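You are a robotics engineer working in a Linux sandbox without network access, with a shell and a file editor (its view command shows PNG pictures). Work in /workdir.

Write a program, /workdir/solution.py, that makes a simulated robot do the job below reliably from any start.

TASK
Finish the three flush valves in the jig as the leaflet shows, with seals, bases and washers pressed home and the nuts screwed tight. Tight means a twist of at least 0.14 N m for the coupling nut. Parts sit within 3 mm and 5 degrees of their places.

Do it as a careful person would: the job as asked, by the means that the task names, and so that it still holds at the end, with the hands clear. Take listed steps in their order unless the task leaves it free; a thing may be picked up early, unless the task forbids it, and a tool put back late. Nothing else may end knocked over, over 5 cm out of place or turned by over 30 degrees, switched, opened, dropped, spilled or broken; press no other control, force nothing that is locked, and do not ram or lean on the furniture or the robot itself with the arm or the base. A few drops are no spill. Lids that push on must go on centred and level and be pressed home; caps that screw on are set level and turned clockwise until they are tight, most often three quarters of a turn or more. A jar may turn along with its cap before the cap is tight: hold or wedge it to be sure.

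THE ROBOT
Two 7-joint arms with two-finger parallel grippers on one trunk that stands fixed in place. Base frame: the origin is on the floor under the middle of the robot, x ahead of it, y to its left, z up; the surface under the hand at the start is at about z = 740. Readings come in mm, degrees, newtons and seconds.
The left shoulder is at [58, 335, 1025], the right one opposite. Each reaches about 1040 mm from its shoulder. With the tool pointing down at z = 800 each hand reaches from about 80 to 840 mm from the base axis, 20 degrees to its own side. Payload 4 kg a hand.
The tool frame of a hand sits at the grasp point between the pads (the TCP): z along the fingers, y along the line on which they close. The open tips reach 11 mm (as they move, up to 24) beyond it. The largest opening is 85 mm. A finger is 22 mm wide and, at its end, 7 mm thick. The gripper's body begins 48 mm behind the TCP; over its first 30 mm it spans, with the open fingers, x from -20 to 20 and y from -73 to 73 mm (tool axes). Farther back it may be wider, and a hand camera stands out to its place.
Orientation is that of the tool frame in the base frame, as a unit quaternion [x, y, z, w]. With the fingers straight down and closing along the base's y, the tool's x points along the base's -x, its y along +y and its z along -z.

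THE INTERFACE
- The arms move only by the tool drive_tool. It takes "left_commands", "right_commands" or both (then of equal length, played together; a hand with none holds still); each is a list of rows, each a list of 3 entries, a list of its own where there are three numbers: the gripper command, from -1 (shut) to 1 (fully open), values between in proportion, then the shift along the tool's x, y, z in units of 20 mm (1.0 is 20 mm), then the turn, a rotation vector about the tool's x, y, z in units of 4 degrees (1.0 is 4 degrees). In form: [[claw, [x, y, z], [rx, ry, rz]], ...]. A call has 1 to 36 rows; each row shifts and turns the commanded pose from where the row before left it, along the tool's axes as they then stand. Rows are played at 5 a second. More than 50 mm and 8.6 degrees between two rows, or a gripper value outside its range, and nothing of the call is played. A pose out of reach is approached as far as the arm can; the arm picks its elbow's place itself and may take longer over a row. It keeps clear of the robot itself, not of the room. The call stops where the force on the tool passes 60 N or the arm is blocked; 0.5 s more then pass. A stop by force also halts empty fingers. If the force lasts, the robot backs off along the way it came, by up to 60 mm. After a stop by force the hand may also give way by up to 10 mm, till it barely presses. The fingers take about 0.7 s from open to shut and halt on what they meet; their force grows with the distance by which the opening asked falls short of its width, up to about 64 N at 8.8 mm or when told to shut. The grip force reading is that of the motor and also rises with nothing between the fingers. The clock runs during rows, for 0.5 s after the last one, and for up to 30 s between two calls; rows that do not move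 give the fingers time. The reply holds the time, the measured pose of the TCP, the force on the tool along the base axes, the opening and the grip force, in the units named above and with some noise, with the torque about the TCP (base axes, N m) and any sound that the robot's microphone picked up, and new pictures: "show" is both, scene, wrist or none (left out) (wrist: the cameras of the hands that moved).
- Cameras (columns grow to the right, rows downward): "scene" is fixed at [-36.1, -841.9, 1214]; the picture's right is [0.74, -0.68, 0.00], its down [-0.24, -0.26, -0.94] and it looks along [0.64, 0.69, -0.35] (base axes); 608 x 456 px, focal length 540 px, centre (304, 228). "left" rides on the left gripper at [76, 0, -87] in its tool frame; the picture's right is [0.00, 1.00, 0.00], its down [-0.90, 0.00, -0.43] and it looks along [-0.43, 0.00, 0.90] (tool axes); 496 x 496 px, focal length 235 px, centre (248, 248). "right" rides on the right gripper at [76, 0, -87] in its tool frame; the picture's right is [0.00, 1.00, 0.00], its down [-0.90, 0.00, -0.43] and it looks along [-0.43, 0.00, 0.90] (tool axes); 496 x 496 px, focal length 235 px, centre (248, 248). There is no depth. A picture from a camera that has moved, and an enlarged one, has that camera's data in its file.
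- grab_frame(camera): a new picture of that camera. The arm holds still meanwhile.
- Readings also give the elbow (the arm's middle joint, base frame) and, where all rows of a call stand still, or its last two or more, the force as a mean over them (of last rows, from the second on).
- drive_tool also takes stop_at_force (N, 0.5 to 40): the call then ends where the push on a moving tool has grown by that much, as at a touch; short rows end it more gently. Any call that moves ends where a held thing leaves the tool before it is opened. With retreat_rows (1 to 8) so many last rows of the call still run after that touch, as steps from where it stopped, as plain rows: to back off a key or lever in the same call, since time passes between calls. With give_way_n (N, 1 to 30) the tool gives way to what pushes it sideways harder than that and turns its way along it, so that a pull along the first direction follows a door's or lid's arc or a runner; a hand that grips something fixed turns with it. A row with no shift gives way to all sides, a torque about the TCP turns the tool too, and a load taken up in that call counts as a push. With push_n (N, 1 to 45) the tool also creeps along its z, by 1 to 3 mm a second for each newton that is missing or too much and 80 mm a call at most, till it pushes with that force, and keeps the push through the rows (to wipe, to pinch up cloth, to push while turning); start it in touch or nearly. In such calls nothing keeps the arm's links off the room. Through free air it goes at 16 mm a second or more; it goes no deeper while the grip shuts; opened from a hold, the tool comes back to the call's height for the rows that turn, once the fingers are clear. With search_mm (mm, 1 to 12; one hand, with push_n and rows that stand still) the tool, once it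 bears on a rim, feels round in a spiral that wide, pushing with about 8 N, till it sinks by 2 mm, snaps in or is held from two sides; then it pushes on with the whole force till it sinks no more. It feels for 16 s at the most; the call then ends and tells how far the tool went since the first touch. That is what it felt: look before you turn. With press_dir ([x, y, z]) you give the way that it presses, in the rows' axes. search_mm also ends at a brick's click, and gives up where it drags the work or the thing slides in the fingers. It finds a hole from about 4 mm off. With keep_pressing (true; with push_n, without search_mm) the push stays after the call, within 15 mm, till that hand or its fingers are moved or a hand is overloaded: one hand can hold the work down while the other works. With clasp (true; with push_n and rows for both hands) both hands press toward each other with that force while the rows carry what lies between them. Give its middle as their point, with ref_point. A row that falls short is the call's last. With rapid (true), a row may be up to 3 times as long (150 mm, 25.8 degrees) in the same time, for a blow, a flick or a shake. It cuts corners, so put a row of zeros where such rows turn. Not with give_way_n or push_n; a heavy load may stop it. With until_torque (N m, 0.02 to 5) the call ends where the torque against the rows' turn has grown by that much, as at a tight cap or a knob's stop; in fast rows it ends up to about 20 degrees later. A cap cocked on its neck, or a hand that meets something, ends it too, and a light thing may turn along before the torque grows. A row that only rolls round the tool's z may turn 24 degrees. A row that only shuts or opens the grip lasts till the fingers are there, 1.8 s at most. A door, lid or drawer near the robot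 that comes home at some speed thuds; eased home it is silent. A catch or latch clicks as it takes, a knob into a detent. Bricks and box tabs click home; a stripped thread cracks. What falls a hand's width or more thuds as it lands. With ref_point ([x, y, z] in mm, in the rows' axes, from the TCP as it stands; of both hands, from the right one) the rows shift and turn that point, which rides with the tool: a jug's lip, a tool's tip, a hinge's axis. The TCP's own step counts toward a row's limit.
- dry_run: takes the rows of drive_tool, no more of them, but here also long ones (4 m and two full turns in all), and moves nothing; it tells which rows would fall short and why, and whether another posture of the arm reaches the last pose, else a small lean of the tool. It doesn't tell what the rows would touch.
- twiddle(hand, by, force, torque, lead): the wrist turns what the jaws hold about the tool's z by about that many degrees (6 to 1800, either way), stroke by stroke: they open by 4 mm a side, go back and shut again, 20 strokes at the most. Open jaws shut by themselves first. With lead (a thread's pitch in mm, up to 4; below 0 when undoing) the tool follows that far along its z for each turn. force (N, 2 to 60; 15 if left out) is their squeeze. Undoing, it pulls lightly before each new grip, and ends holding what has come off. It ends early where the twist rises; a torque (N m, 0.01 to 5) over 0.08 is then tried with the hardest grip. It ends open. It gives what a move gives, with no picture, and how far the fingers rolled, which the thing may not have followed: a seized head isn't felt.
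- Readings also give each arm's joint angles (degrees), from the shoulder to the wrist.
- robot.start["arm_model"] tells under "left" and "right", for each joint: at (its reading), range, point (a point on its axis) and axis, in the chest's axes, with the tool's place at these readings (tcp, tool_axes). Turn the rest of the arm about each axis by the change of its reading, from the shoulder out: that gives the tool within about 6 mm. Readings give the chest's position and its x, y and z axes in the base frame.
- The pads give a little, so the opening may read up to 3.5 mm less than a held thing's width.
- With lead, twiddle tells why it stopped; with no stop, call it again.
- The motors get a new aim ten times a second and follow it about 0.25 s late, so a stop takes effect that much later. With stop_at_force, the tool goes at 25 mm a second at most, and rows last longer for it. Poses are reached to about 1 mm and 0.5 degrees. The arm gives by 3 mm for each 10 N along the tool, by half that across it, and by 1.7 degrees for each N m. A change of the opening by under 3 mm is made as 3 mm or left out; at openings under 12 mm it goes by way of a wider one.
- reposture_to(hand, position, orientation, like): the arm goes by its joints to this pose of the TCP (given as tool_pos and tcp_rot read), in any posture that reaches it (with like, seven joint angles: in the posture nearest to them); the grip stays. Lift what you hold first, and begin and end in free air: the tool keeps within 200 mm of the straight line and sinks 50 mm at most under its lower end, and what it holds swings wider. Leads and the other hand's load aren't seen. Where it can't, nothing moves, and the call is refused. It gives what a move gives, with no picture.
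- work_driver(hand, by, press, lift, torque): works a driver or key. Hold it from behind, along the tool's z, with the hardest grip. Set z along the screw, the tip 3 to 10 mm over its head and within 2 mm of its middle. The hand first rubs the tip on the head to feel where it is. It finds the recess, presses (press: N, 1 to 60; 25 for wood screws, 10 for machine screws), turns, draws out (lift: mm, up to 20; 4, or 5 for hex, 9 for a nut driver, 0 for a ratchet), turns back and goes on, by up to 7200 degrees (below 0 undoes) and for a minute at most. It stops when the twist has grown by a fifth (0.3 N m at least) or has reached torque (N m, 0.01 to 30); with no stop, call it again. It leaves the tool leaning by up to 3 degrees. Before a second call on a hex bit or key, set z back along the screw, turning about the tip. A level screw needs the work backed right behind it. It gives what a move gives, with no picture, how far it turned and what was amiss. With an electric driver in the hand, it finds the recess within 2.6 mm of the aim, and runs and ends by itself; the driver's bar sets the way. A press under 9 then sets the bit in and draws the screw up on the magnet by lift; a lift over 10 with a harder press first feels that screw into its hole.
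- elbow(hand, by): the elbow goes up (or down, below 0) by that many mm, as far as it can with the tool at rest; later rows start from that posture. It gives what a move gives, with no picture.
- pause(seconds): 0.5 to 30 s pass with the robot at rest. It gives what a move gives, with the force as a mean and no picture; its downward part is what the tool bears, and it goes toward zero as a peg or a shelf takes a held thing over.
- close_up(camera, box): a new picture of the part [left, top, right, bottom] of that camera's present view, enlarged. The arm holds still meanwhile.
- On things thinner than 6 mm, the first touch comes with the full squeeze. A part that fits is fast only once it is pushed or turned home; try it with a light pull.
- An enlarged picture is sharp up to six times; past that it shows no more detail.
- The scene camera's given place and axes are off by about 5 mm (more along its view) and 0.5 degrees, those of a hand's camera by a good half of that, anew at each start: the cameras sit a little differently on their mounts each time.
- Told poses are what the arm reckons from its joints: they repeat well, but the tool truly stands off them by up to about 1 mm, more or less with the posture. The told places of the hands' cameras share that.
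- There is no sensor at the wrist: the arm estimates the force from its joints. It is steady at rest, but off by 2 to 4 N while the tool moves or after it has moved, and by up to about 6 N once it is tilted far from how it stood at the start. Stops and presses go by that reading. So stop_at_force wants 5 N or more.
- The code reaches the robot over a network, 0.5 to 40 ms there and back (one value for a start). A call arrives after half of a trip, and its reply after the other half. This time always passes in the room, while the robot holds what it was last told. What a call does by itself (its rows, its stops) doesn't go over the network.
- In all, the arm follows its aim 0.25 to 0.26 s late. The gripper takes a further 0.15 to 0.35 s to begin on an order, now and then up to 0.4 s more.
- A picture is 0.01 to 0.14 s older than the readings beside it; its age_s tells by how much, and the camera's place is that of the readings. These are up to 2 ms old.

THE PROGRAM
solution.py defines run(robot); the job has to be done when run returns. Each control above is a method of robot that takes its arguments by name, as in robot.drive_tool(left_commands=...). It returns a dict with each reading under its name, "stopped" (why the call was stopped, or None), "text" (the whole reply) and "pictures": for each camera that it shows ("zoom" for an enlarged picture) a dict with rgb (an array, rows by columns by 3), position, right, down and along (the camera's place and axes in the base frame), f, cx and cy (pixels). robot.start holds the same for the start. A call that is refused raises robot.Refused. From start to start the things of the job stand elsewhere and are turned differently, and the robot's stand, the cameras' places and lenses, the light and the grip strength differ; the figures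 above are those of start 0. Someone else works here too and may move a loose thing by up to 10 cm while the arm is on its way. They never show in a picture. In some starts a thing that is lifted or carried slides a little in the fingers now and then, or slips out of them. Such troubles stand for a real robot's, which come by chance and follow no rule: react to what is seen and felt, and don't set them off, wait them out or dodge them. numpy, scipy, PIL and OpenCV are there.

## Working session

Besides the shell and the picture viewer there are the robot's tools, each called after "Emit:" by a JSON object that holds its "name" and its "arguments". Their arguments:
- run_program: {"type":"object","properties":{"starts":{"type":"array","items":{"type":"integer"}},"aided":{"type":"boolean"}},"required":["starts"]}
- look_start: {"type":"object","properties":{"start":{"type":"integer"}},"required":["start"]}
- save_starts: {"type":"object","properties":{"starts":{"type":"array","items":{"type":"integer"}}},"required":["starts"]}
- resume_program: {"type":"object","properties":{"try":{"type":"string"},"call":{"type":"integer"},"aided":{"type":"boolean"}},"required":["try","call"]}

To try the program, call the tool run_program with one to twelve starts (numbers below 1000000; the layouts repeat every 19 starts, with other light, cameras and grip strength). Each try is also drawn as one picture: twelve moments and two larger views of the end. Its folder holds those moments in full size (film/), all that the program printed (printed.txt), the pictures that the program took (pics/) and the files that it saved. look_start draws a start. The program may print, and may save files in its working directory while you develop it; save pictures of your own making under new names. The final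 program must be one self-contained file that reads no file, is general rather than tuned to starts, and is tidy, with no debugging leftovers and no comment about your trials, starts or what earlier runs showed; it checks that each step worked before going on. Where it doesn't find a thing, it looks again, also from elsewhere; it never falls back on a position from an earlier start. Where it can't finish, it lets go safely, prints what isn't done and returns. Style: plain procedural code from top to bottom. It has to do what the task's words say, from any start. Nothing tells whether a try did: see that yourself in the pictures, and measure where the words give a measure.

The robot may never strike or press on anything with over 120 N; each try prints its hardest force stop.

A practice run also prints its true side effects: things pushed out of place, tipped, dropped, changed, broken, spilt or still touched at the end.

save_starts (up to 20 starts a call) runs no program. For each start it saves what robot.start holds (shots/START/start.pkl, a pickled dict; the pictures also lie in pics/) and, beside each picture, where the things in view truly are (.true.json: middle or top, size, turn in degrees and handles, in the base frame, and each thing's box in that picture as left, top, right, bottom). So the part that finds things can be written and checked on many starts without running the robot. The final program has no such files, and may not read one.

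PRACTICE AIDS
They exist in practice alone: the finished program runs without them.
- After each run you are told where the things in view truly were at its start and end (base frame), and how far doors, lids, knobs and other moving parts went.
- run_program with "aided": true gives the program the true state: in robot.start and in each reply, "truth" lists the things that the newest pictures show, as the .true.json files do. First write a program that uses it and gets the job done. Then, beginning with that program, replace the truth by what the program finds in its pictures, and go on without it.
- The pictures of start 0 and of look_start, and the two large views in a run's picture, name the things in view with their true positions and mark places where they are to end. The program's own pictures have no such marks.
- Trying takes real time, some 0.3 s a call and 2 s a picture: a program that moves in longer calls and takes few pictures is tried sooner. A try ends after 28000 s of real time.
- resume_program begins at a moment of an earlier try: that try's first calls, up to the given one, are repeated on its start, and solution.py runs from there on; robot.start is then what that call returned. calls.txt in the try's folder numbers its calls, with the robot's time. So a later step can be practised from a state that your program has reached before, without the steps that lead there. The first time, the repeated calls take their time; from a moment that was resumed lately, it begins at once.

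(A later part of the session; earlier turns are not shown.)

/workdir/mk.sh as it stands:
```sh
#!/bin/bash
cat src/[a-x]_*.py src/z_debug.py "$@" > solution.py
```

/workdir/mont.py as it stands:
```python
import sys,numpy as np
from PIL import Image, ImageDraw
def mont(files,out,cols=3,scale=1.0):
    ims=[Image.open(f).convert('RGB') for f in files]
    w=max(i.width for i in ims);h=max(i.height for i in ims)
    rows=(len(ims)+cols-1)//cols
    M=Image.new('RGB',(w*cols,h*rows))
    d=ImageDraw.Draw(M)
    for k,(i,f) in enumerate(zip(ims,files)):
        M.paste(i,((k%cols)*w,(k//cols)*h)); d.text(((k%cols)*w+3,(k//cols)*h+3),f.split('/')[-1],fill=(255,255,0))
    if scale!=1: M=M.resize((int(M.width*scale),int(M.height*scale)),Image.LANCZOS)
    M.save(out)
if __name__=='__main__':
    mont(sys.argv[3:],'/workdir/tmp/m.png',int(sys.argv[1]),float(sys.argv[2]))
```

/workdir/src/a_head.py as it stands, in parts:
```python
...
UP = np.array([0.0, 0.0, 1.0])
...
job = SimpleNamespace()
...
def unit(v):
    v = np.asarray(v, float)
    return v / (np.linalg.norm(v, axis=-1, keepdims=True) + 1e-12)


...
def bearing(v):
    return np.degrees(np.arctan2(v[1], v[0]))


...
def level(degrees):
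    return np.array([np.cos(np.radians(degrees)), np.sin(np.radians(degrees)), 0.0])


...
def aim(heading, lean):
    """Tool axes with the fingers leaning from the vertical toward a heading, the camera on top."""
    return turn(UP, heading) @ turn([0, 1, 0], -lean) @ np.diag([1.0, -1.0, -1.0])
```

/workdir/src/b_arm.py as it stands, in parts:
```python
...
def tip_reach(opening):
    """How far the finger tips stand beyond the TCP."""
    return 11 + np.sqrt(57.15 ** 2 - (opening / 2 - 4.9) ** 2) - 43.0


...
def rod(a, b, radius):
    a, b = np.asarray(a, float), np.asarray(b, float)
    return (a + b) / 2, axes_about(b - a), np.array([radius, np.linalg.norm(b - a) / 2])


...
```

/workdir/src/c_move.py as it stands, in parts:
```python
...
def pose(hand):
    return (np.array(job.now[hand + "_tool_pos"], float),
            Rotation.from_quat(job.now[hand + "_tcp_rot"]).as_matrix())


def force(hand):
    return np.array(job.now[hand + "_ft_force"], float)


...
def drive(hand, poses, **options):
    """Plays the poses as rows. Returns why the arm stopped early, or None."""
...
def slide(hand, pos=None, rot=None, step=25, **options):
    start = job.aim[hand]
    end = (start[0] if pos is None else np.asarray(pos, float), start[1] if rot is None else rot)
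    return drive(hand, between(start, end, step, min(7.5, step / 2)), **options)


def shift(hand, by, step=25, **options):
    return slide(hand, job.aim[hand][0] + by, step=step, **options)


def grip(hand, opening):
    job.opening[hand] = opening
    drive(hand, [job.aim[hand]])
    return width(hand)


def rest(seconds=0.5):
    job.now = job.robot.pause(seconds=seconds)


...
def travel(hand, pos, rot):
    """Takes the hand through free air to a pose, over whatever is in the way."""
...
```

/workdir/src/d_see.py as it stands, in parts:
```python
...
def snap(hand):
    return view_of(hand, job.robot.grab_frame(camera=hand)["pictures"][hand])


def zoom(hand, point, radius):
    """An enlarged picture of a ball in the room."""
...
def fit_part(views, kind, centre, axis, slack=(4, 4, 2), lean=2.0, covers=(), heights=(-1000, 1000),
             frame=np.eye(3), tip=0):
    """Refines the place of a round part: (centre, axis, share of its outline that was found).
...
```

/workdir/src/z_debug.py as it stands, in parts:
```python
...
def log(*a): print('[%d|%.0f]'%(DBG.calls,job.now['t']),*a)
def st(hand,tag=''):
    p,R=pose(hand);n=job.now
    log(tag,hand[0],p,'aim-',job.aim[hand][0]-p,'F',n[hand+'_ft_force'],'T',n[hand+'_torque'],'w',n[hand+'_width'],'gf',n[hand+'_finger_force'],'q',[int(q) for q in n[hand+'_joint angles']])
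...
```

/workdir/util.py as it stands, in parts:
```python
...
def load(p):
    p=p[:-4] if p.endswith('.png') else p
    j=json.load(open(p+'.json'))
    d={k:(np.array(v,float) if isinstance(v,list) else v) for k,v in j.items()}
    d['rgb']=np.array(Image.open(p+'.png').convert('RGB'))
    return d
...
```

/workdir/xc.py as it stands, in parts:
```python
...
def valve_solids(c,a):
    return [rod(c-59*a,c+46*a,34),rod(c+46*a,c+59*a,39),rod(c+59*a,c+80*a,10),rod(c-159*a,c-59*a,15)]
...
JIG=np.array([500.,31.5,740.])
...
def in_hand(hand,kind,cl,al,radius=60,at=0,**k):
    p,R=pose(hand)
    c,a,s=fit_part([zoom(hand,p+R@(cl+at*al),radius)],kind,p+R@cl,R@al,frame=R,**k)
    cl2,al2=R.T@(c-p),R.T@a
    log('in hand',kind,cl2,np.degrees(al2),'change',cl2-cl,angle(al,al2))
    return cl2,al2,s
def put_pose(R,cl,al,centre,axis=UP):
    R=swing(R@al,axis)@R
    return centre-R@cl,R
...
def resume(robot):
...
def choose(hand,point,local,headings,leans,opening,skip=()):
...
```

Emit:
{"name": "resume_program", "arguments": {"try": "011_start1", "call": 39}}

```text
start 1: the program ran to its end; ended at 103 s after 66 calls; force stops 0; side effects: none; picture: runs/012_start1/film.png
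truly, at the start (base frame, mm): unsealed flush valve middle [449.0, 485.0, 776.0], turned -91.0 degrees; unsealed flush valve middle [461.0, 374.0, 776.0], turned -88.0 degrees; unsealed flush valve middle [473.0, 263.0, 776.0], turned -85.0 degrees; orange seal middle [279.0, -176.0, 761.0], turned -83.0 degrees; valve base middle [634.0, 9.0, 782.0], turned -26.0 degrees; rubber washer middle [369.0, -166.0, 759.0], turned -83.0 degrees; coupling nut middle [289.0, -40.0, 750.0], turned 162.0 degrees; orange seal middle [292.0, -284.0, 761.0], turned -83.0 degrees; valve base middle [682.0, -338.0, 782.0], turned 102.0 degrees; rubber washer middle [381.0, -273.0, 759.0], turned -83.0 degrees; coupling nut middle [579.0, -310.0, 750.0], turned -123.0 degrees; orange seal middle [304.0, -391.0, 761.0], turned -83.0 degrees; valve base middle [694.0, -191.0, 782.0], turned 158.0 degrees; rubber washer middle [394.0, -381.0, 759.0], turned -83.0 degrees; coupling nut middle [498.0, -433.0, 750.0], turned -76.0 degrees; unsealed valve stem middle [461.0, 262.0, 775.0], slid to -0.0 (shut 0.0, open -32.0)
truly, at the end (base frame, mm): unsealed flush valve middle [449.0, 485.0, 776.0], turned -91.0 degrees; unsealed flush valve middle [461.0, 375.0, 776.0], turned -88.0 degrees; unsealed flush valve middle [500.0, -75.0, 910.0], turned -180.0 degrees; orange seal middle [279.0, -176.0, 761.0], turned -83.0 degrees; valve base middle [634.0, 9.0, 782.0], turned -26.0 degrees; rubber washer middle [369.0, -166.0, 759.0], turned -83.0 degrees; coupling nut middle [289.0, -40.0, 750.0], turned 162.0 degrees; orange seal middle [292.0, -284.0, 761.0], turned -83.0 degrees; valve base middle [682.0, -338.0, 782.0], turned 102.0 degrees; rubber washer middle [381.0, -273.0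, 759.0], turned -83.0 degrees; coupling nut middle [579.0, -310.0, 750.0], turned -123.0 degrees; orange seal middle [500.0, -77.0, 988.0], turned -173.0 degrees; valve base middle [694.0, -191.0, 782.0], turned 158.0 degrees; rubber washer middle [394.0, -381.0, 759.0], turned -83.0 degrees; coupling nut middle [498.0, -433.0, 750.0], turned -76.0 degrees; unsealed valve stem middle [500.0, -75.0, 897.0], slid to -0.3 (shut 0.0, open -32.0)
truly, parts that move: unsealed valve stem slides from 0 (shut) to -32 (open) mm: -0 at the start, -32 to -0 on the way, -0.3 at the end
924))
[22|71] fit seal [ 454.3 -101.8 1018.8] moved [ 1.2 -0.1 -0.2] axis [ 2.  -0.2 57.3] share 0.91 o4
[22|71] in hand seal [-2.   0.8 14.9] [ 25.6   1.1 -51.3] change [0.8 0.7 0.6] 0.6767284640752204
   [23] grab_frame >> taken
[24|71] fit valve [499.  -76.2 908.8] moved [-1.  -2.2 -0.2] axis [ 0.2 -1.2 57.3] share 0.88 o5
[24|71] top [499.3 -77.8 988.4]
[27|75]  r [ 495.4  -79.8 1005.3] aim- [-0.8  0.2  0.2] F [-0.3, 1.4, 1.7] T [-0.21, -0.06, 0.09] w 57.9 gf 7.9 q [10, 13, -23, 106, 10, 34, -9]
[31|76]  r [ 495.4  -79.7 1004.6] aim- [-0.8  0.1 -0.1] F [-0.4, 1.2, 2.0] T [-0.14, -0.04, 0.14] w 57.9 gf 8.3 q [10, 13, -23, 106, 10, 34, -9]
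[33|78]  r [ 495.5  -80.1 1003.3] aim- [-0.9  0.5  0.2] F [-0.4, 1.0, 1.6] T [-0.16, -0.06, 0.06] w 57.9 gf 8.5 q [10, 14, -23, 106, 10, 34, -9]
[35|80]  r [ 495.4  -80.  1002.4] aim- [-0.8  0.4  0.1] F [-0.5, 0.6, 1.8] T [-0.13, -0.06, 0.07] w 57.9 gf 7.9 q [10, 14, -23, 106, 10, 34, -9]
[37|82]  r [ 494.9  -79.7 1001. ] aim- [-0.3  0.1  0.5] F [-0.8, 0.1, 1.6] T [0.1, -0.07, 0.05] w 57.9 gf 8.0 q [10, 14, -23, 107, 10, 33, -9]
[39|83]  r [ 495.2  -79.4 1000.1] aim- [-0.6 -0.2  0.4] F [-0.2, 0.5, 1.7] T [0.01, -0.01, 0.07] w 57.9 gf 7.9 q [10, 14, -23, 107, 11, 33, -9]
[41|85]  r [495.1 -79.8 998.8] aim- [-0.5  0.2  0.7] F [-0.7, 0.6, 1.7] T [0.0, -0.15, 0.08] w 57.9 gf 8.3 q [10, 14, -23, 107, 11, 33, -9]
[44|87]  r [495.  -79.8 998.6] aim- [-0.4  0.2 -0.1] F [-0.6, 0.6, 4.3] T [-0.06, -0.15, 0.07] w 57.9 gf 8.6 q [10, 14, -23, 107, 11, 33, -9]
[46|88]  r [495.  -79.8 998.3] aim- [-0.4  0.2 -0.8] F [-0.7, 0.3, 5.8] T [-0.08, -0.18, 0.09] w 57.9 gf 7.9 q [10, 14, -23, 107, 11, 33, -9]
[48|90]  r [495.2 -79.8 998.4] aim- [0. 0. 0.] F [-0.8, 0.2, 7.1] T [-0.09, -0.21, 0.07] w 57.9 gf 8.9 q [10, 14, -23, 107, 11, 32, -9]
[50|92]  r [495.2 -79.8 998.4] aim- [ 0.  0. -1.] F [-0.9, 0.3, 7.2] T [-0.09, -0.22, 0.07] w 57.9 gf 8.1 q [10, 14, -23, 107, 11, 32, -9]
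[53|94]  r [495.3 -80.1 998.4] aim- [-0.1  0.2  0. ] F [-0.9, 0.5, 8.4] T [-0.09, -0.22, 0.07] w 57.9 gf 8.5 q [10, 14, -23, 107, 11, 32, -9]
[55|95]  r [494.9 -79.8 998.2] aim- [ 0.3 -0.1 -0.8] F [-1.0, 0.3, 9.7] T [-0.07, -0.27, 0.04] w 57.9 gf 8.4 q [10, 14, -23, 107, 11, 32, -9]
[57|97]  r [495.5 -79.6 998. ] aim- [-0.1  0.   0.1] F [-1.5, 1.0, 10.9] T [-0.14, -0.27, -0.02] w 57.9 gf 8.4 q [10, 14, -23, 107, 11, 32, -9]
[59|99]  r [495.1 -79.2 997.1] aim- [ 0.3 -0.4  0. ] F [-1.4, 0.7, 12.1] T [-0.03, -0.35, -0.03] w 57.9 gf 12.3 q [11, 14, -22, 108, 11, 31, -10]
```

```bash
cd /workdir; head -22 runs/012_start1/printed.txt | cut -c1-250 | tail -21; python mont.py 5 0.6 runs/012_start1/o00[1-5]*.jpg $(ls runs/012_start1/pics/*.png | sed -n '1p;3p;7p;9,16p')
```

```text
[2|50]  l [498.6 -72.5 938.5] aim- [-0.1  0.1 -0.4] F [-1.1, -2.7, 1.7] T [-0.18, 0.08, 0.36] w 68.8 gf 27.5 q [26, 39, -2, 130, -148, 60, 175]
[3|52]  l [499.6 -72.2 938.5] aim- [ 0.   0.3 -0.4] F [-1.8, -1.3, 4.4] T [-0.12, -0.13, 0.31] w 68.8 gf 27.9 q [15, 45, 1, 105, -92, 67, 148]
[5|55] watch [500.   19.9 999.9] (200, -90, 90, np.float64(33.6518829879943), np.float64(47.90000000029187))
[8|57] choose [ 305.7 -394.   772.7] (120, 25, np.float64(21.569119172633606), np.float64(253.14057558565753))
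[11|60] fit seal [ 304.  -391.5  758.1] moved [ 0.  -0.5 -0.9] axis [ 0.   0.  57.3] share 0.98 o1
[13|63]  r [ 305.  -394.8  772.3] aim- [ 0.8  0.3 -0.5] F [-1.1, 0.5, 2.5] T [-0.03, -0.52, 0.07] w 75.2 gf 0.0 q [-58, 48, -41, 122, 22, 42, 122]
[15|64]  r [ 304.9 -394.8  772.3] aim- [ 0.9  0.3 -0.5] F [-1.2, 0.4, 2.7] T [-0.03, -0.53, 0.06] w 57.9 gf 8.4 q [-58, 48, -41, 122, 22, 42, 122]
[16|64] fit seal [ 303.5 -391.8  758.3] moved [-0.6 -0.3  0.1] axis [ 1.1  1.  57.3] share 0.97 o2
[16|64] in hand seal [-3.   0.3 14.1] [ 24.7   1.1 -51.7] change [ 0.1 -0.7 -0.1] 1.4261230138080392
[17|65]  r [ 304.8 -394.4  787.1] aim- [ 1.  -0.1 -0.3] F [0.5, 1.4, -0.5] T [-0.06, -0.18, -0.13] w 57.9 gf 7.8 q [-60, 46, -43, 122, 20, 44, 122]
[18|66]  r [ 305.3 -394.1  837.8] aim- [ 0.5 -0.4 -1. ] F [-0.3, 0.9, 0.1] T [0.12, -0.27, -0.18] w 57.9 gf 8.0 q [-64, 39, -49, 120, 15, 52, 124]
[19|66] fit seal [ 303.7 -391.   823.7] moved [-0.3  0.1 -0.1] axis [ 1.   1.9 57.3] share 0.96 o3
[19|66] in hand seal [-2.8  0.1 14.2] [ 25.3   1.6 -51.4] change [ 0.2 -0.2  0.2] 0.8308304533635387
[19|66] choose [ 496.9  -75.6 1032.7] (30, 25, np.float64(44.465355454806456), np.float64(30.689541576661924))
[22|71] fit seal [ 454.3 -101.8 1018.8] moved [ 1.2 -0.1 -0.2] axis [ 2.  -0.2 57.3] share 0.91 o4
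[22|71] in hand seal [-2.   0.8 14.9] [ 25.6   1.1 -51.3] change [0.8 0.7 0.6] 0.6767284640752204
   [23] grab_frame >> taken
[24|71] fit valve [499.  -76.2 908.8] moved [-1.  -2.2 -0.2] axis [ 0.2 -1.2 57.3] share 0.88 o5
[24|71] top [499.3 -77.8 988.4]
[27|75]  r [ 495.4  -79.8 1005.3] aim- [-0.8  0.2  0.2] F [-0.3, 1.4, 1.7] T [-0.21, -0.06, 0.09] w 57.9 gf 7.9 q [10, 13, -23, 106, 10, 34, -9]
[31|76]  r [ 495.4  -79.7 1004.6] aim- [-0.8  0.1 -0.1] F [-0.4, 1.2, 2.0] T [-0.14, -0.04, 0.14] w 57.9 gf 8.3 q [10, 13, -23, 106, 10, 34, -9]
```

View /workdir/tmp/m.png

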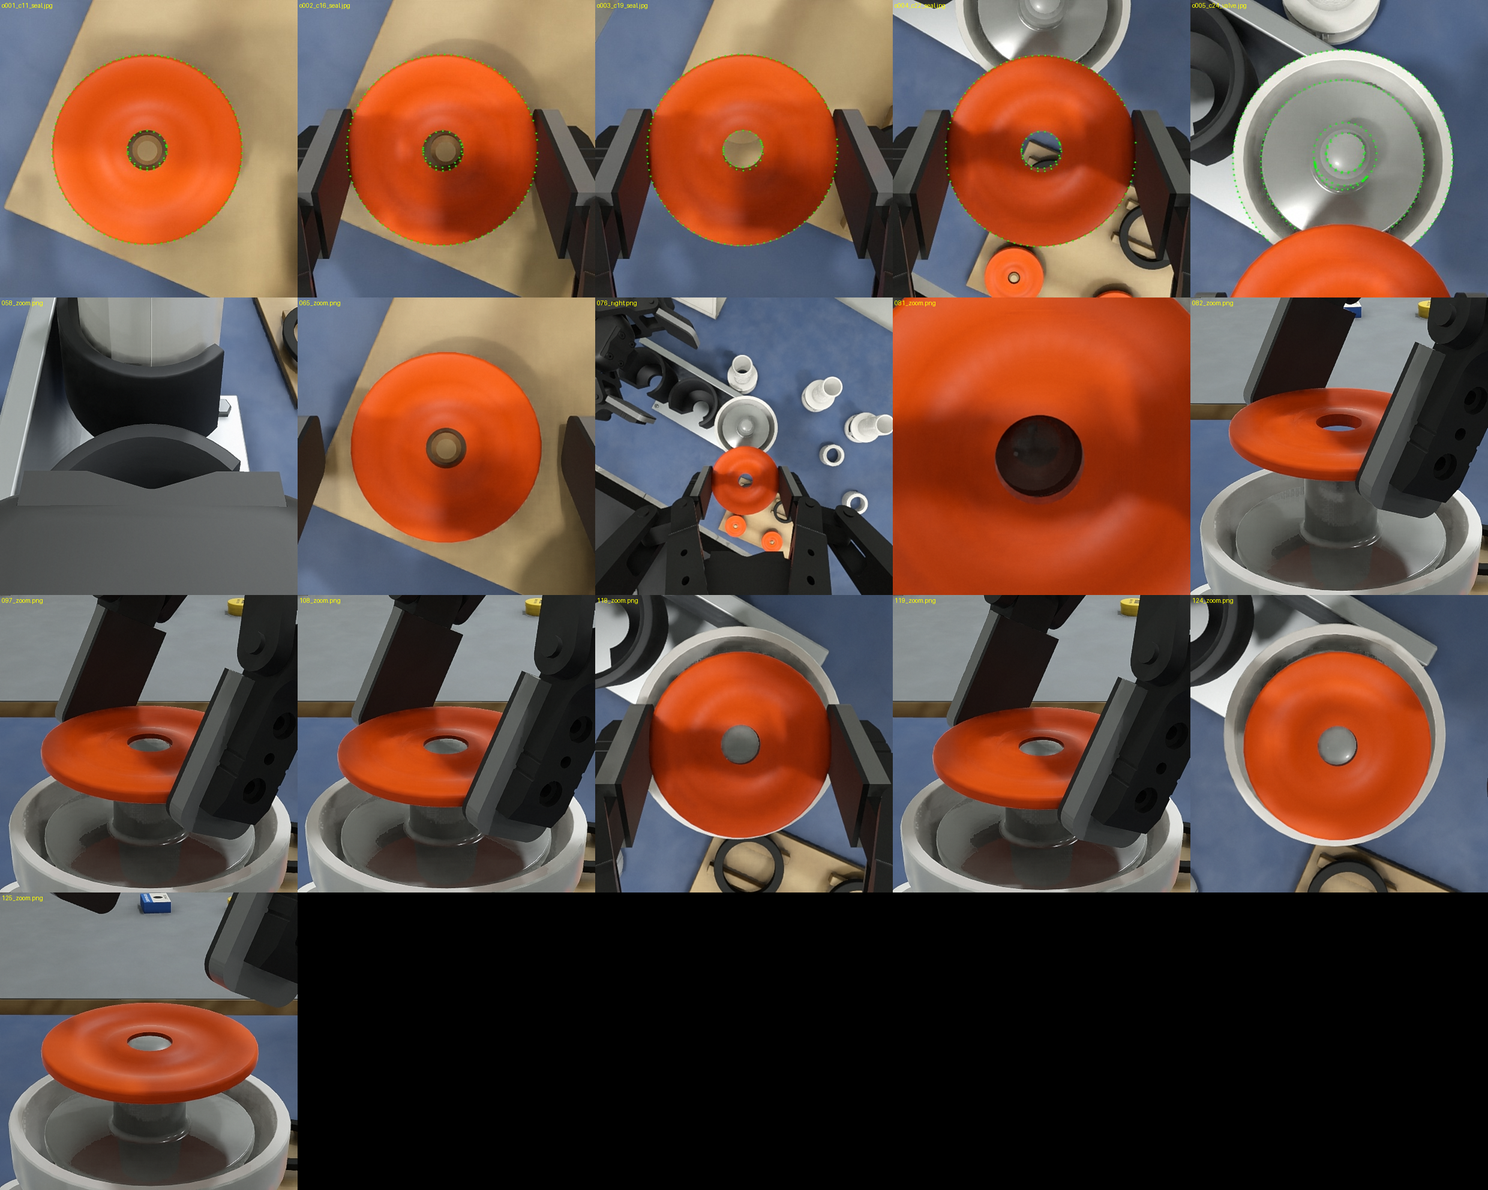

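```bash
cd /workdir; sed -n '62,72p;96,110p' runs/012_start1/calls.txt | tr '\n' ';'; cat >> xc.py <<'E'
def press(hand,newtons,rows=4,way=-UP,**k):
    job.aim[hand]=pose(hand)
    return drive(hand,[job.aim[hand]]*rows,push_n=newtons,press_dir=(job.aim[hand][1].T@way).tolist(),**k)
E
cat > x4.py <<'E'
def run(robot):
    resume(robot);job.opening['right']=55
    top=np.array([499.3,-77.8,988.4])
    grip('right',48);st('right');zoom('left',top,22)
    for f in (10,15,20,25,30,35,40,45):
        press('right',f,8);st('right',str(f))
        zoom('left',top,22)
    rest();st('right')
    for i in range(4):
        shift('right',[0,0,3],step=2);rest();st('right')
    zoom('left',top,52)
    grip('right',75);shift('right',[0,0,40]);rest()
    zoom('right',top,45);zoom('left',top,22)
E
./mk.sh xc.py x4.py
```

```text
62 71.2 s grab_frame;63 71.3 s close_up;64 72.6 s drive_tool;65 73.7 s drive_tool;66 74.7 s pause;67 74.8 s close_up;68 74.8 s close_up;69 75.5 s drive_tool;70 76.5 s pause;71 77.2 s drive_tool;72 78.2 s pause;96 97.0 s pause;97 98.2 s drive_tool;98 99.2 s pause;99 99.2 s close_up;100 99.2 s close_up;101 100.8 s drive_tool;102 101.7 s drive_tool;103 102.7 s pause;104 102.7 s close_up;105 102.7 s close_up;
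```

Emit:
{"name": "resume_program", "arguments": {"try": "012_start1", "call": 70}}

```text
start 1: the program ran to its end; ended at 107 s after 33 calls; force stops 0; side effects: vj valve3 is still touched; vj seal3 is still touched; picture: runs/013_start1/film.png
truly, at the start (base frame, mm): unsealed flush valve middle [449.0, 485.0, 776.0], turned -91.0 degrees; unsealed flush valve middle [461.0, 374.0, 776.0], turned -88.0 degrees; unsealed flush valve middle [473.0, 263.0, 776.0], turned -85.0 degrees; orange seal middle [279.0, -176.0, 761.0], turned -83.0 degrees; valve base middle [634.0, 9.0, 782.0], turned -26.0 degrees; rubber washer middle [369.0, -166.0, 759.0], turned -83.0 degrees; coupling nut middle [289.0, -40.0, 750.0], turned 162.0 degrees; orange seal middle [292.0, -284.0, 761.0], turned -83.0 degrees; valve base middle [682.0, -338.0, 782.0], turned 102.0 degrees; rubber washer middle [381.0, -273.0, 759.0], turned -83.0 degrees; coupling nut middle [579.0, -310.0, 750.0], turned -123.0 degrees; orange seal middle [304.0, -391.0, 761.0], turned -83.0 degrees; valve base middle [694.0, -191.0, 782.0], turned 158.0 degrees; rubber washer middle [394.0, -381.0, 759.0], turned -83.0 degrees; coupling nut middle [498.0, -433.0, 750.0], turned -76.0 degrees; unsealed valve stem middle [461.0, 262.0, 775.0], slid to -0.0 (shut 0.0, open -32.0)
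truly, at the end (base frame, mm): unsealed flush valve middle [449.0, 485.0, 776.0], turned -91.0 degrees; unsealed flush valve middle [461.0, 375.0, 776.0], turned -88.0 degrees; unsealed flush valve middle [499.0, -77.0, 938.0], turned -179.0 degrees; orange seal middle [279.0, -176.0, 761.0], turned -83.0 degrees; valve base middle [634.0, 9.0, 782.0], turned -26.0 degrees; rubber washer middle [369.0, -166.0, 759.0], turned -83.0 degrees; coupling nut middle [289.0, -40.0, 750.0], turned 162.0 degrees; orange seal middle [292.0, -284.0, 761.0], turned -83.0 degrees; valve base middle [682.0, -338.0, 782.0], turned 102.0 degrees; rubber washer middle [381.0, -273.0, 759.0], turned -83.0 degrees; coupling nut middle [579.0, -310.0, 750.0], turned -123.0 degrees; orange seal middle [496.0, -81.0, 1004.0], turned -172.0 degrees; valve base middle [694.0, -191.0, 782.0], turned 158.0 degrees; rubber washer middle [394.0, -381.0, 759.0], turned -83.0 degrees; coupling nut middle [498.0, -433.0, 750.0], turned -76.0 degrees; unsealed valve stem middle [500.0, -76.0, 914.0], slid to -11.5 (shut 0.0, open -32.0)
truly, parts that move: unsealed valve stem slides from 0 (shut) to -32 (open) mm: -0 at the start, -11.5 to -0 on the way, -11.5 at the end
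['stopped', 'text', 't', 'left_tool_pos', 'left_tcp_rot', 'left_ft_force', 'left_mean force', 'left_torque', 'left_width', 'left_finger_force', 'left_joint angles', 'left_elbow', 'right_tool_pos', 'right_tcp_rot', 'right_ft_force', 'right_mean force', 'right_torque', 'right_width', 'right_finger_force', 'right_joint angles', 'right_elbow', 'chest position', 'chest axes', 'pictures', 'arm_model']
[1|78]  r [ 495.4  -79.8 1004.5] aim- [0. 0. 0.] F [-0.4, 1.2, 2.0] T [-0.15, -0.03, 0.13] w 57.9 gf 44.8 q [10, 13, -23, 106, 10, 34, -9]
[3|80] 10 r [495.4 -79.5 998.7] aim- [0. 0. 0.] F [-2.0, 0.3, 10.5] T [-0.27, -0.01, -0.01] w 57.9 gf 44.7 q [10, 14, -23, 107, 11, 32, -9]
[5|82] 15 r [496.4 -78.9 998.1] aim- [0. 0. 0.] F [-3.6, -1.2, 15.9] T [-0.23, -0.14, -0.03] w 57.9 gf 44.9 q [10, 14, -23, 107, 11, 32, -10]
[7|84] 20 r [496.3 -78.9 997.8] aim- [0. 0. 0.] F [-3.0, -1.4, 19.7] T [-0.18, -0.19, -0.04] w 57.9 gf 45.2 q [10, 14, -23, 108, 11, 31, -10]
   [9] drive_tool >> heard: snap
[9|86] 25 r [496.1 -79.1 997.1] aim- [0. 0. 0.] F [-4.0, -2.4, 24.1] T [-0.21, -0.09, -0.01] w 57.9 gf 45.0 q [11, 14, -22, 108, 12, 31, -10]
[11|88] 30 r [496.2 -79.1 997. ] aim- [0. 0. 0.] F [-5.9, -4.0, 30.1] T [-0.19, -0.09, 0.01] w 57.9 gf 45.1 q [11, 14, -22, 108, 12, 30, -10]
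[13|90] 35 r [496.2 -79.  996.9] aim- [0. 0. 0.] F [-7.2, -5.0, 34.9] T [-0.14, -0.14, 0.02] w 57.9 gf 44.6 q [11, 13, -22, 109, 12, 30, -10]
[15|92] 40 r [496.9 -78.5 993.7] aim- [0. 0. 0.] F [-8.2, -5.6, 38.0] T [-0.19, -0.32, 0.14] w 57.6 gf 45.1 q [11, 14, -22, 109, 12, 29, -11]
[17|95] 45 r [498.1 -77.6 986.8] aim- [0. 0. 0.] F [-6.4, -5.5, 42.7] T [-0.22, -0.4, 0.08] w 57.6 gf 44.3 q [12, 14, -21, 110, 14, 27, -12]
[19|96]  r [498.  -77.5 986.8] aim- [ 0.1 -0.1  0. ] F [-6.6, -5.5, 42.9] T [-0.19, -0.39, 0.09] w 57.6 gf 44.3 q [12, 14, -21, 110, 14, 27, -12]
[21|98]  r [498.1 -77.5 986.8] aim- [-0.1  0.   0. ] F [-7.0, -4.2, 39.4] T [-0.16, -0.44, 0.12] w 57.6 gf 44.3 q [12, 14, -21, 110, 13, 27, -12]
[23|99]  r [498.1 -77.5 986.8] aim- [0. 0. 0.] F [-5.7, -3.0, 34.7] T [-0.16, -0.47, 0.14] w 57.6 gf 44.1 q [12, 14, -21, 110, 13, 27, -12]
[25|101]  r [498.  -77.4 986.8] aim- [ 0.  -0.1  0. ] F [-4.3, -1.8, 29.9] T [-0.19, -0.47, 0.13] w 57.6 gf 44.5 q [12, 14, -21, 110, 13, 28, -11]
[27|103]  r [498.  -77.5 986.9] aim- [0. 0. 0.] F [-3.0, -0.7, 25.2] T [-0.21, -0.49, 0.13] w 57.6 gf 44.0 q [12, 14, -21, 109, 13, 28, -11]
```

```bash
cd /workdir; d=$(ls -d runs/* | tail -1); python mont.py 6 0.5 $d/pics/*.png
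```

```text
(no output)
```

View /workdir/tmp/m.png

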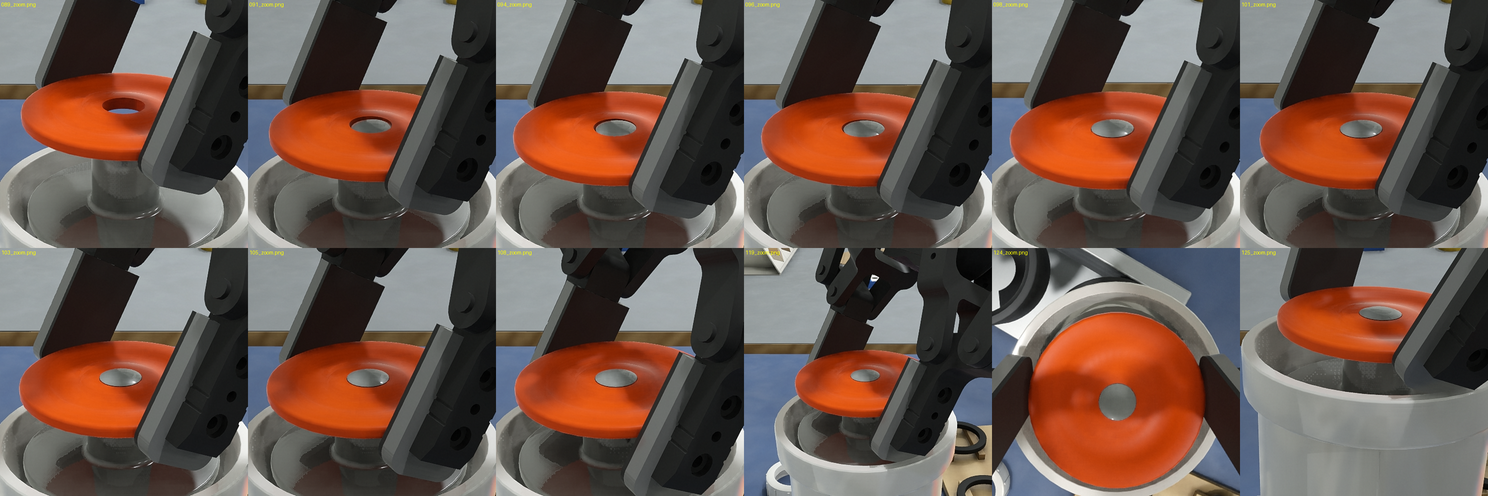

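```bash
cd /workdir; cat >> xc.py <<'E'
def heard():
    return [l[6:].strip() for l in job.now['text'].split('\n') if l.startswith('heard:')]
def unload(hand,free):
    for _ in range(5):
        excess=force(hand)[2]-free
        if excess<2: break
        job.aim[hand]=pose(hand);shift(hand,[0,0,excess/2]);st(hand,'unload')
    job.aim[hand]=pose(hand)
def fetch(kind,c,mid,loc,opening,closed,radius,lean=25,headings=None,hover=45):
    p,R=choose('right',c+[0,0,mid],loc,headings or list(range(0,360,15)),[lean],opening,skip=['table'])
    job.opening['right']=opening
    travel('right',p+[0,0,hover],R);rest()
    c,a,s=fit_part([zoom('right',c+[0,0,mid],radius)],kind,c,UP,slack=(4,4,1),lean=.5)
    p=c+[0,0,mid]-R@loc
    slide('right',p+[0,0,15],R);slide('right',p,R,step=5,stop_at_force=8);st('right')
    grip('right',closed);st('right')
    p,R=pose('right');cl,al=R.T@(c-p),R.T@a
    shift('right',[0,0,15],step=5);shift('right',[0,0,70]);st('right')
    cl,al,s=in_hand('right',kind,cl,al,radius,at=mid,slack=(3,1,3),tip=6)
    job.load['right']=np.array([np.r_[cl+al*mid*t,40] for t in (0.3,1)])
    return cl,al
BASES=[(634,9),(682,-338),(694,-191)]
E
cat > x5.py <<'E'
def run(robot):
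    resume(robot);job.opening['right']=48
    cup=JIG+[0,-105.5,0]
    unload('right',1.7)
    grip('right',75);shift('right',[0,0,40]);rest()
    job.solids['v']=valve_solids(cup+[0,0,169],UP)
    job.solids['things']=[rod([x,y,740],[x,y,823],39) for x,y in BASES[:2]]
    c,a,s=fit_part([zoom('right',cup+[0,0,240],50)],'seal',cup+[0,-2,245],UP,slack=(3,3,1),lean=1)
    cl,al=fetch('base',np.array([694,-191,740.]),62,np.array([0,0,6.]),70,0,55,hover=60)
    top=cup+[0,-2,228]
    p,R=choose('right',top+[0,0,45],cl,[30,15,45,0],[25],46)
    travel('right',p-level(bearing(np.cross(UP,R[:,1])))*70,R);rest()
    cl,al,s=in_hand('right','base',cl,al,55,at=62,slack=(3,1,3),tip=6)
    p,R=pose('right')
    snap('right');zoom('left',p+R@(cl+al*30),60)
    c,a,s=fit_part([zoom('right',top+[0,0,10],50)],'valve',cup+[0,0,169],UP,slack=(3,3,1),lean=1,heights=(40,100),covers=[('base',p+R@cl,R@al),('seal',top+[0,0,17],UP)])
    top=c+59*a;log('top',top)
    slide('right',*put_pose(R,cl,al,top+45*a,a));slide('right',*put_pose(R,cl,al,top+26*a,a),step=5);rest();st('right')
    free=force('right')[2]
    zoom('right',top,50);zoom('left',top+[0,0,20],50)
    slide('right',*put_pose(R,cl,al,top-12*a,a),step=3,stop_at_force=8);st('right')
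    p,R=pose('right');log('bottom above rim',(p+R@cl-top)@a)
    zoom('left',top+[0,0,20],50)
    for f in (10,15,20,25,30,35,40,45):
        press('right',f,6);st('right',str(f));p,R=pose('right');log('bottom above rim',(p+R@cl-top)@a)
        if heard(): break
    zoom('left',top+[0,0,20],50)
    unload('right',free)
    grip('right',70);shift('right',[0,0,60]);rest()
    c,a,s=fit_part([zoom('right',top+[0,0,50],55)],'base',top-8*a,a,slack=(3,3,3),lean=1)
    zoom('left',top+[0,0,30],65)
E
./mk.sh xc.py x5.py; sed -n '76,82p' runs/013_start1/calls.txt | tr '\n' ';'
```

```text
76 81.8 s close_up;77 84.0 s drive_tool;78 84.0 s close_up;79 86.1 s drive_tool;80 86.1 s close_up;81 88.2 s drive_tool;82 88.2 s close_up;
```

Emit:
{"name": "resume_program", "arguments": {"try": "013_start1", "call": 79}}

```text
start 1: the program ran to its end; ended at 131 s after 43 calls; force stops 0; side effects: none; picture: runs/014_start1/film.png
truly, at the start (base frame, mm): unsealed flush valve middle [449.0, 485.0, 776.0], turned -91.0 degrees; unsealed flush valve middle [461.0, 374.0, 776.0], turned -88.0 degrees; unsealed flush valve middle [473.0, 263.0, 776.0], turned -85.0 degrees; orange seal middle [279.0, -176.0, 761.0], turned -83.0 degrees; valve base middle [634.0, 9.0, 782.0], turned -26.0 degrees; rubber washer middle [369.0, -166.0, 759.0], turned -83.0 degrees; coupling nut middle [289.0, -40.0, 750.0], turned 162.0 degrees; orange seal middle [292.0, -284.0, 761.0], turned -83.0 degrees; valve base middle [682.0, -338.0, 782.0], turned 102.0 degrees; rubber washer middle [381.0, -273.0, 759.0], turned -83.0 degrees; coupling nut middle [579.0, -310.0, 750.0], turned -123.0 degrees; orange seal middle [304.0, -391.0, 761.0], turned -83.0 degrees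; valve base middle [694.0, -191.0, 782.0], turned 158.0 degrees; rubber washer middle [394.0, -381.0, 759.0], turned -83.0 degrees; coupling nut middle [498.0, -433.0, 750.0], turned -76.0 degrees; unsealed valve stem middle [461.0, 262.0, 775.0], slid to -0.0 (shut 0.0, open -32.0)
truly, at the end (base frame, mm): unsealed flush valve middle [449.0, 485.0, 776.0], turned -91.0 degrees; unsealed flush valve middle [461.0, 375.0, 776.0], turned -88.0 degrees; unsealed flush valve middle [500.0, -75.0, 910.0], turned -179.0 degrees; orange seal middle [279.0, -176.0, 761.0], turned -83.0 degrees; valve base middle [634.0, 9.0, 782.0], turned -26.0 degrees; rubber washer middle [369.0, -166.0, 759.0], turned -83.0 degrees; coupling nut middle [289.0, -40.0, 750.0], turned 162.0 degrees; orange seal middle [292.0, -284.0, 761.0], turned -83.0 degrees; valve base middle [682.0, -338.0, 782.0], turned 102.0 degrees; rubber washer middle [381.0, -273.0, 759.0], turned -83.0 degrees; coupling nut middle [579.0, -310.0, 750.0], turned -123.0 degrees; orange seal middle [502.0, -76.0, 987.0], turned -172.0 degrees; valve base middle [502.0, -76.0, 1003.0], turned -172.0 degrees; rubber washer middle [394.0, -381.0, 759.0], turned -83.0 degrees; coupling nut middle [498.0, -433.0, 750.0], turned -76.0 degrees; unsealed valve stem middle [499.0, -75.0, 897.0], slid to -0.2 (shut 0.0, open -32.0)
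truly, parts that move: unsealed valve stem slides from 0 (shut) to -32 (open) mm: -0 at the start, -0.7 to -0 on the way, -0.2 at the end
31585
[16|102] choose [ 496.1  -77.8 1080.2] (30, 25, np.float64(50.715163495868836), np.float64(69.2561870957041))
[19|108] fit base [ 440.7 -112.  1013.2] moved [ 0.1 -0.4  0.5] axis [-0.1 -0.  57.3] share 0.93 o4
[19|108] in hand base [-24.5   0.7  62.2] [ 24.    0.2 -52. ] change [ 0.1  0.4 -0.5] 0.024518542896995406
   [20] grab_frame >> taken
[22|108] fit valve [499.3 -76.1 909.5] moved [-0.7 -2.1  0.5] axis [ 0.7 -0.9 57.3] share 0.87 o5
[22|108] top [499.9 -77.  968.5]
[25|112]  r [ 497.3  -79.6 1061.8] aim- [-0.1 -0.  -0.6] F [-0.1, 1.2, 0.7] T [-0.18, -0.08, 0.03] w 46.4 gf 48.4 q [11, 11, -20, 97, 5, 47, -4]
   [28] drive_tool >> stopped in row 13 (right hand): the force on the tool changed by as much as was asked; the commanded pose now lies on the row's line, as far along as the tool got
[28|116]  r [ 497.8  -78.6 1028.6] aim- [0. 0. 0.] F [-1.2, 0.2, 1.7] T [-0.23, -0.22, 0.06] w 46.4 gf 48.4 q [10, 13, -22, 101, 7, 41, -6]
[28|116] bottom above rim -6.602872365837605
[30|117] 10 r [ 497.7  -78.5 1028.4] aim- [0. 0. 0.] F [-2.3, -0.4, 9.7] T [-0.26, -0.03, 0.04] w 46.4 gf 47.8 q [10, 13, -22, 101, 7, 41, -6]
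[30|117] bottom above rim -6.789958609271237
[31|119] 15 r [ 497.6  -78.3 1028.3] aim- [0. 0. 0.] F [-3.2, -0.7, 15.7] T [-0.25, 0.02, 0.03] w 46.4 gf 48.4 q [10, 13, -22, 101, 7, 41, -6]
[31|119] bottom above rim -6.87513344685279
[32|121] 20 r [ 497.7  -78.1 1028. ] aim- [0. 0. 0.] F [-3.7, -1.0, 18.6] T [-0.25, 0.02, 0.04] w 46.4 gf 48.4 q [10, 13, -22, 101, 7, 40, -6]
[32|121] bottom above rim -7.15923690888357
[33|122] 25 r [ 498.1  -77.7 1027.9] aim- [0. 0. 0.] F [-4.7, -1.9, 24.4] T [-0.26, 0.02, 0.03] w 46.4 gf 48.2 q [10, 13, -22, 101, 7, 40, -6]
[33|122] bottom above rim -7.249449210340255
   [34] drive_tool >> heard: snap
[34|124] 30 r [ 498.1  -77.7 1027. ] aim- [0. 0. 0.] F [-5.5, -1.1, 30.0] T [-0.3, 0.15, -0.02] w 46.4 gf 47.7 q [10, 13, -22, 102, 7, 39, -6]
[34|124] bottom above rim -8.106030984945692
[36|125] unload r [ 498.6  -77.5 1027.2] aim- [0. 0. 0.] F [-1.0, 2.8, 7.7] T [-0.15, -0.23, -0.03] w 46.4 gf 47.8 q [10, 13, -22, 101, 7, 40, -6]
[37|126] unload r [ 498.   -78.2 1027.3] aim- [0. 0. 0.] F [0.5, 3.1, 3.6] T [0.1, -0.31, 0.07] w 46.4 gf 47.4 q [10, 13, -22, 102, 7, 40, -6]
[38|126] unload r [ 497.6  -78.3 1027.6] aim- [0.4 0.1 1.2] F [0.6, 3.5, 0.4] T [0.08, -0.35, 0.08] w 46.4 gf 48.8 q [10, 13, -22, 101, 7, 40, -6]
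[42|130] fit base [500.8 -76.2 960.8] moved [1.  0.7 0.3] axis [ 1.5 -0.4 57.3] share 0.87 o6
```

```bash
cd /workdir; d=$(ls -d runs/* | tail -1); head -16 $d/printed.txt | tail -15 | cut -c1-220; python mont.py 5 0.6 $d/o*.jpg $(ls $d/pics/*.png | sed -n '5,6p;8,11p;13p')
```

```text
[1|87] unload r [496.  -78.8 997.4] aim- [0. 0. 0.] F [-1.4, 0.5, 7.9] T [-0.15, -0.34, 0.04] w 57.9 gf 44.7 q [11, 14, -22, 108, 12, 31, -10]
[2|88] unload r [495.8 -79.3 997.4] aim- [0. 0. 0.] F [-0.8, 0.9, 4.0] T [-0.11, -0.35, -0.02] w 57.9 gf 44.6 q [11, 14, -22, 107, 12, 32, -10]
[3|88] unload r [495.1 -80.1 997.4] aim- [0. 0. 0.] F [-1.1, 0.7, 2.6] T [-0.04, -0.36, 0.0] w 57.9 gf 44.9 q [11, 14, -22, 107, 11, 32, -10]
[7|91] fit seal [500.4 -77.  983.6] moved [ 0.4 -1.  -1.4] axis [ 0.5 -0.2 57.3] share 0.91 o1
[7|91] choose [ 691.5 -191.   807.4] (0, 25, np.float64(36.016131242458144), np.float64(44.52579100127373))
[10|96] fit base [ 694.4 -191.3  739.9] moved [ 0.4 -0.3 -0.1] axis [ 0.1 -0.2 57.3] share 0.88 o2
[12|98]  r [ 690.6 -190.8  806.1] aim- [0. 0. 0.] F [0.2, 0.1, 2.6] T [0.0, 0.12, 0.09] w 70.1 gf 0.1 q [14, 46, -2, 90, 22, 20, -34]
[13|100]  r [ 690.8 -190.6  806.2] aim- [-0.2 -0.2 -0.1] F [0.6, -0.1, 2.8] T [-0.02, 0.22, 0.02] w 46.4 gf 48.2 q [14, 46, -2, 90, 22, 20, -34]
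[15|102]  r [ 691.3 -190.8  891.7] aim- [-0.7  0.  -0.6] F [0.2, 2.4, 1.5] T [-0.24, 0.12, -0.21] w 46.4 gf 47.7 q [11, 39, -6, 86, 19, 32, -30]
[16|102] fit base [ 695.2 -191.   824.5] moved [ 0.3  0.4 -0.9] axis [ 0.1 -0.3 57.3] share 0.90 o3
[16|102] in hand base [-24.5   0.4  62.7] [ 24.1   0.2 -52. ] change [-0.1 -0.4  0.9] 0.043764650222931585
[16|102] choose [ 496.1  -77.8 1080.2] (30, 25, np.float64(50.715163495868836), np.float64(69.2561870957041))
[19|108] fit base [ 440.7 -112.  1013.2] moved [ 0.1 -0.4  0.5] axis [-0.1 -0.  57.3] share 0.93 o4
[19|108] in hand base [-24.5   0.7  62.2] [ 24.    0.2 -52. ] change [ 0.1  0.4 -0.5] 0.024518542896995406
   [20] grab_frame >> taken
```

View /workdir/tmp/m.png

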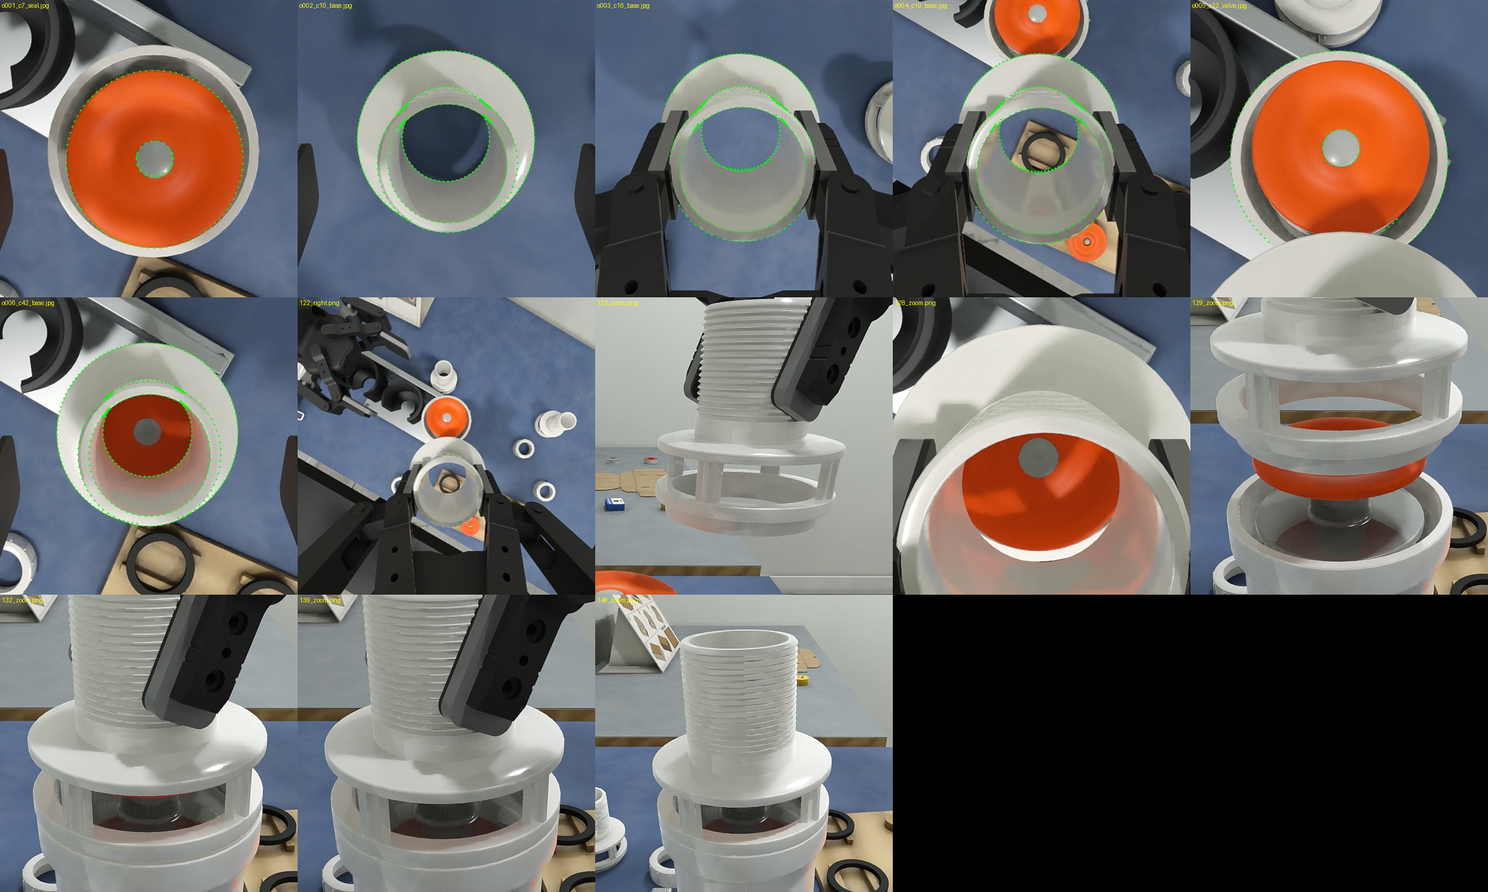

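```bash
cd /workdir; cat > x6.py <<'E'
def run(robot):
    resume(robot);job.opening['right']=70
    cup=JIG+[0,-105.5,0]
    job.solids['v']=valve_solids(cup+[0,0,169],UP)+[rod(cup+[0,0,220],cup+[0,0,253],39),rod(cup+[0,0,220],cup+[0,0,304],23)]
    job.solids['things']=[rod([x,y,740],[x,y,823],39) for x,y in BASES[:2]]
    cl,al=fetch('washer',np.array([394,-381,756.]),3,np.array([-3,0,14.8]),78,61,45,headings=[97,-83,80,110])
    b,a=np.array([500.8,-76.2,960.8]),unit([1.5,-.4,57.3]);top=b+83*a
    p,R=choose('right',top+[0,0,25],cl,[30,15,45,0],[25],64)
    travel('right',p-level(bearing(np.cross(UP,R[:,1])))*62,R);rest()
    cl,al,s=in_hand('right','washer',cl,al,45,slack=(3,1,3),tip=8)
    p,R=pose('right')
    b,a,s=fit_part([zoom('right',top-[0,0,25],50)],'base',b,a,slack=(3,3,1),lean=1,heights=(25,100),covers=[('washer',p+R@cl,R@al)])
    top=b+83*a;log('top',top)
    slide('right',*put_pose(R,cl,al,top+15*a,a));slide('right',*put_pose(R,cl,al,top+3*a,a),step=5);rest();st('right')
    free=force('right')[2]
    zoom('right',top,40);zoom('left',top,50)
    for h in (70,50,42,30):
        why=slide('right',*put_pose(R,cl,al,b+h*a,a),step=3,stop_at_force=8);st('right')
        p,R_=pose('right');log('bottom above flange',(p+R_@cl-b)@a-32)
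        if why: break
    zoom('left',b+40*a,50)
    grip('right',75);shift('right',[0,0,14]);rest();zoom('left',b+40*a,50)
    grip('right',49.5)
    corner=np.array([-9,0,tip_reach(49.5)])
    slide('right',b+46*a-R@corner,R,step=5);free=force('right')[2]
    slide('right',b+34*a-R@corner,R,step=3,stop_at_force=8);st('right')
    zoom('left',b+40*a,50)
    for f in (10,15,20,25,30,35,40,45):
        press('right',f,6);st('right',str(f));p,R=pose('right');log('corner above flange',(p+R@corner-b)@a-32)
        if heard(): break
    zoom('left',b+40*a,50)
    unload('right',free)
    shift('right',[0,0,5]);grip('right',70);shift('right',[0,0,65]);rest()
    zoom('right',b+40*a,50);zoom('left',b+40*a,50)
E
./mk.sh xc.py x6.py; tail -3 runs/014_start1/calls.txt | tr '\n' ';'
```

```text
120 130.3 s pause;121 130.3 s close_up;122 130.6 s close_up;
```

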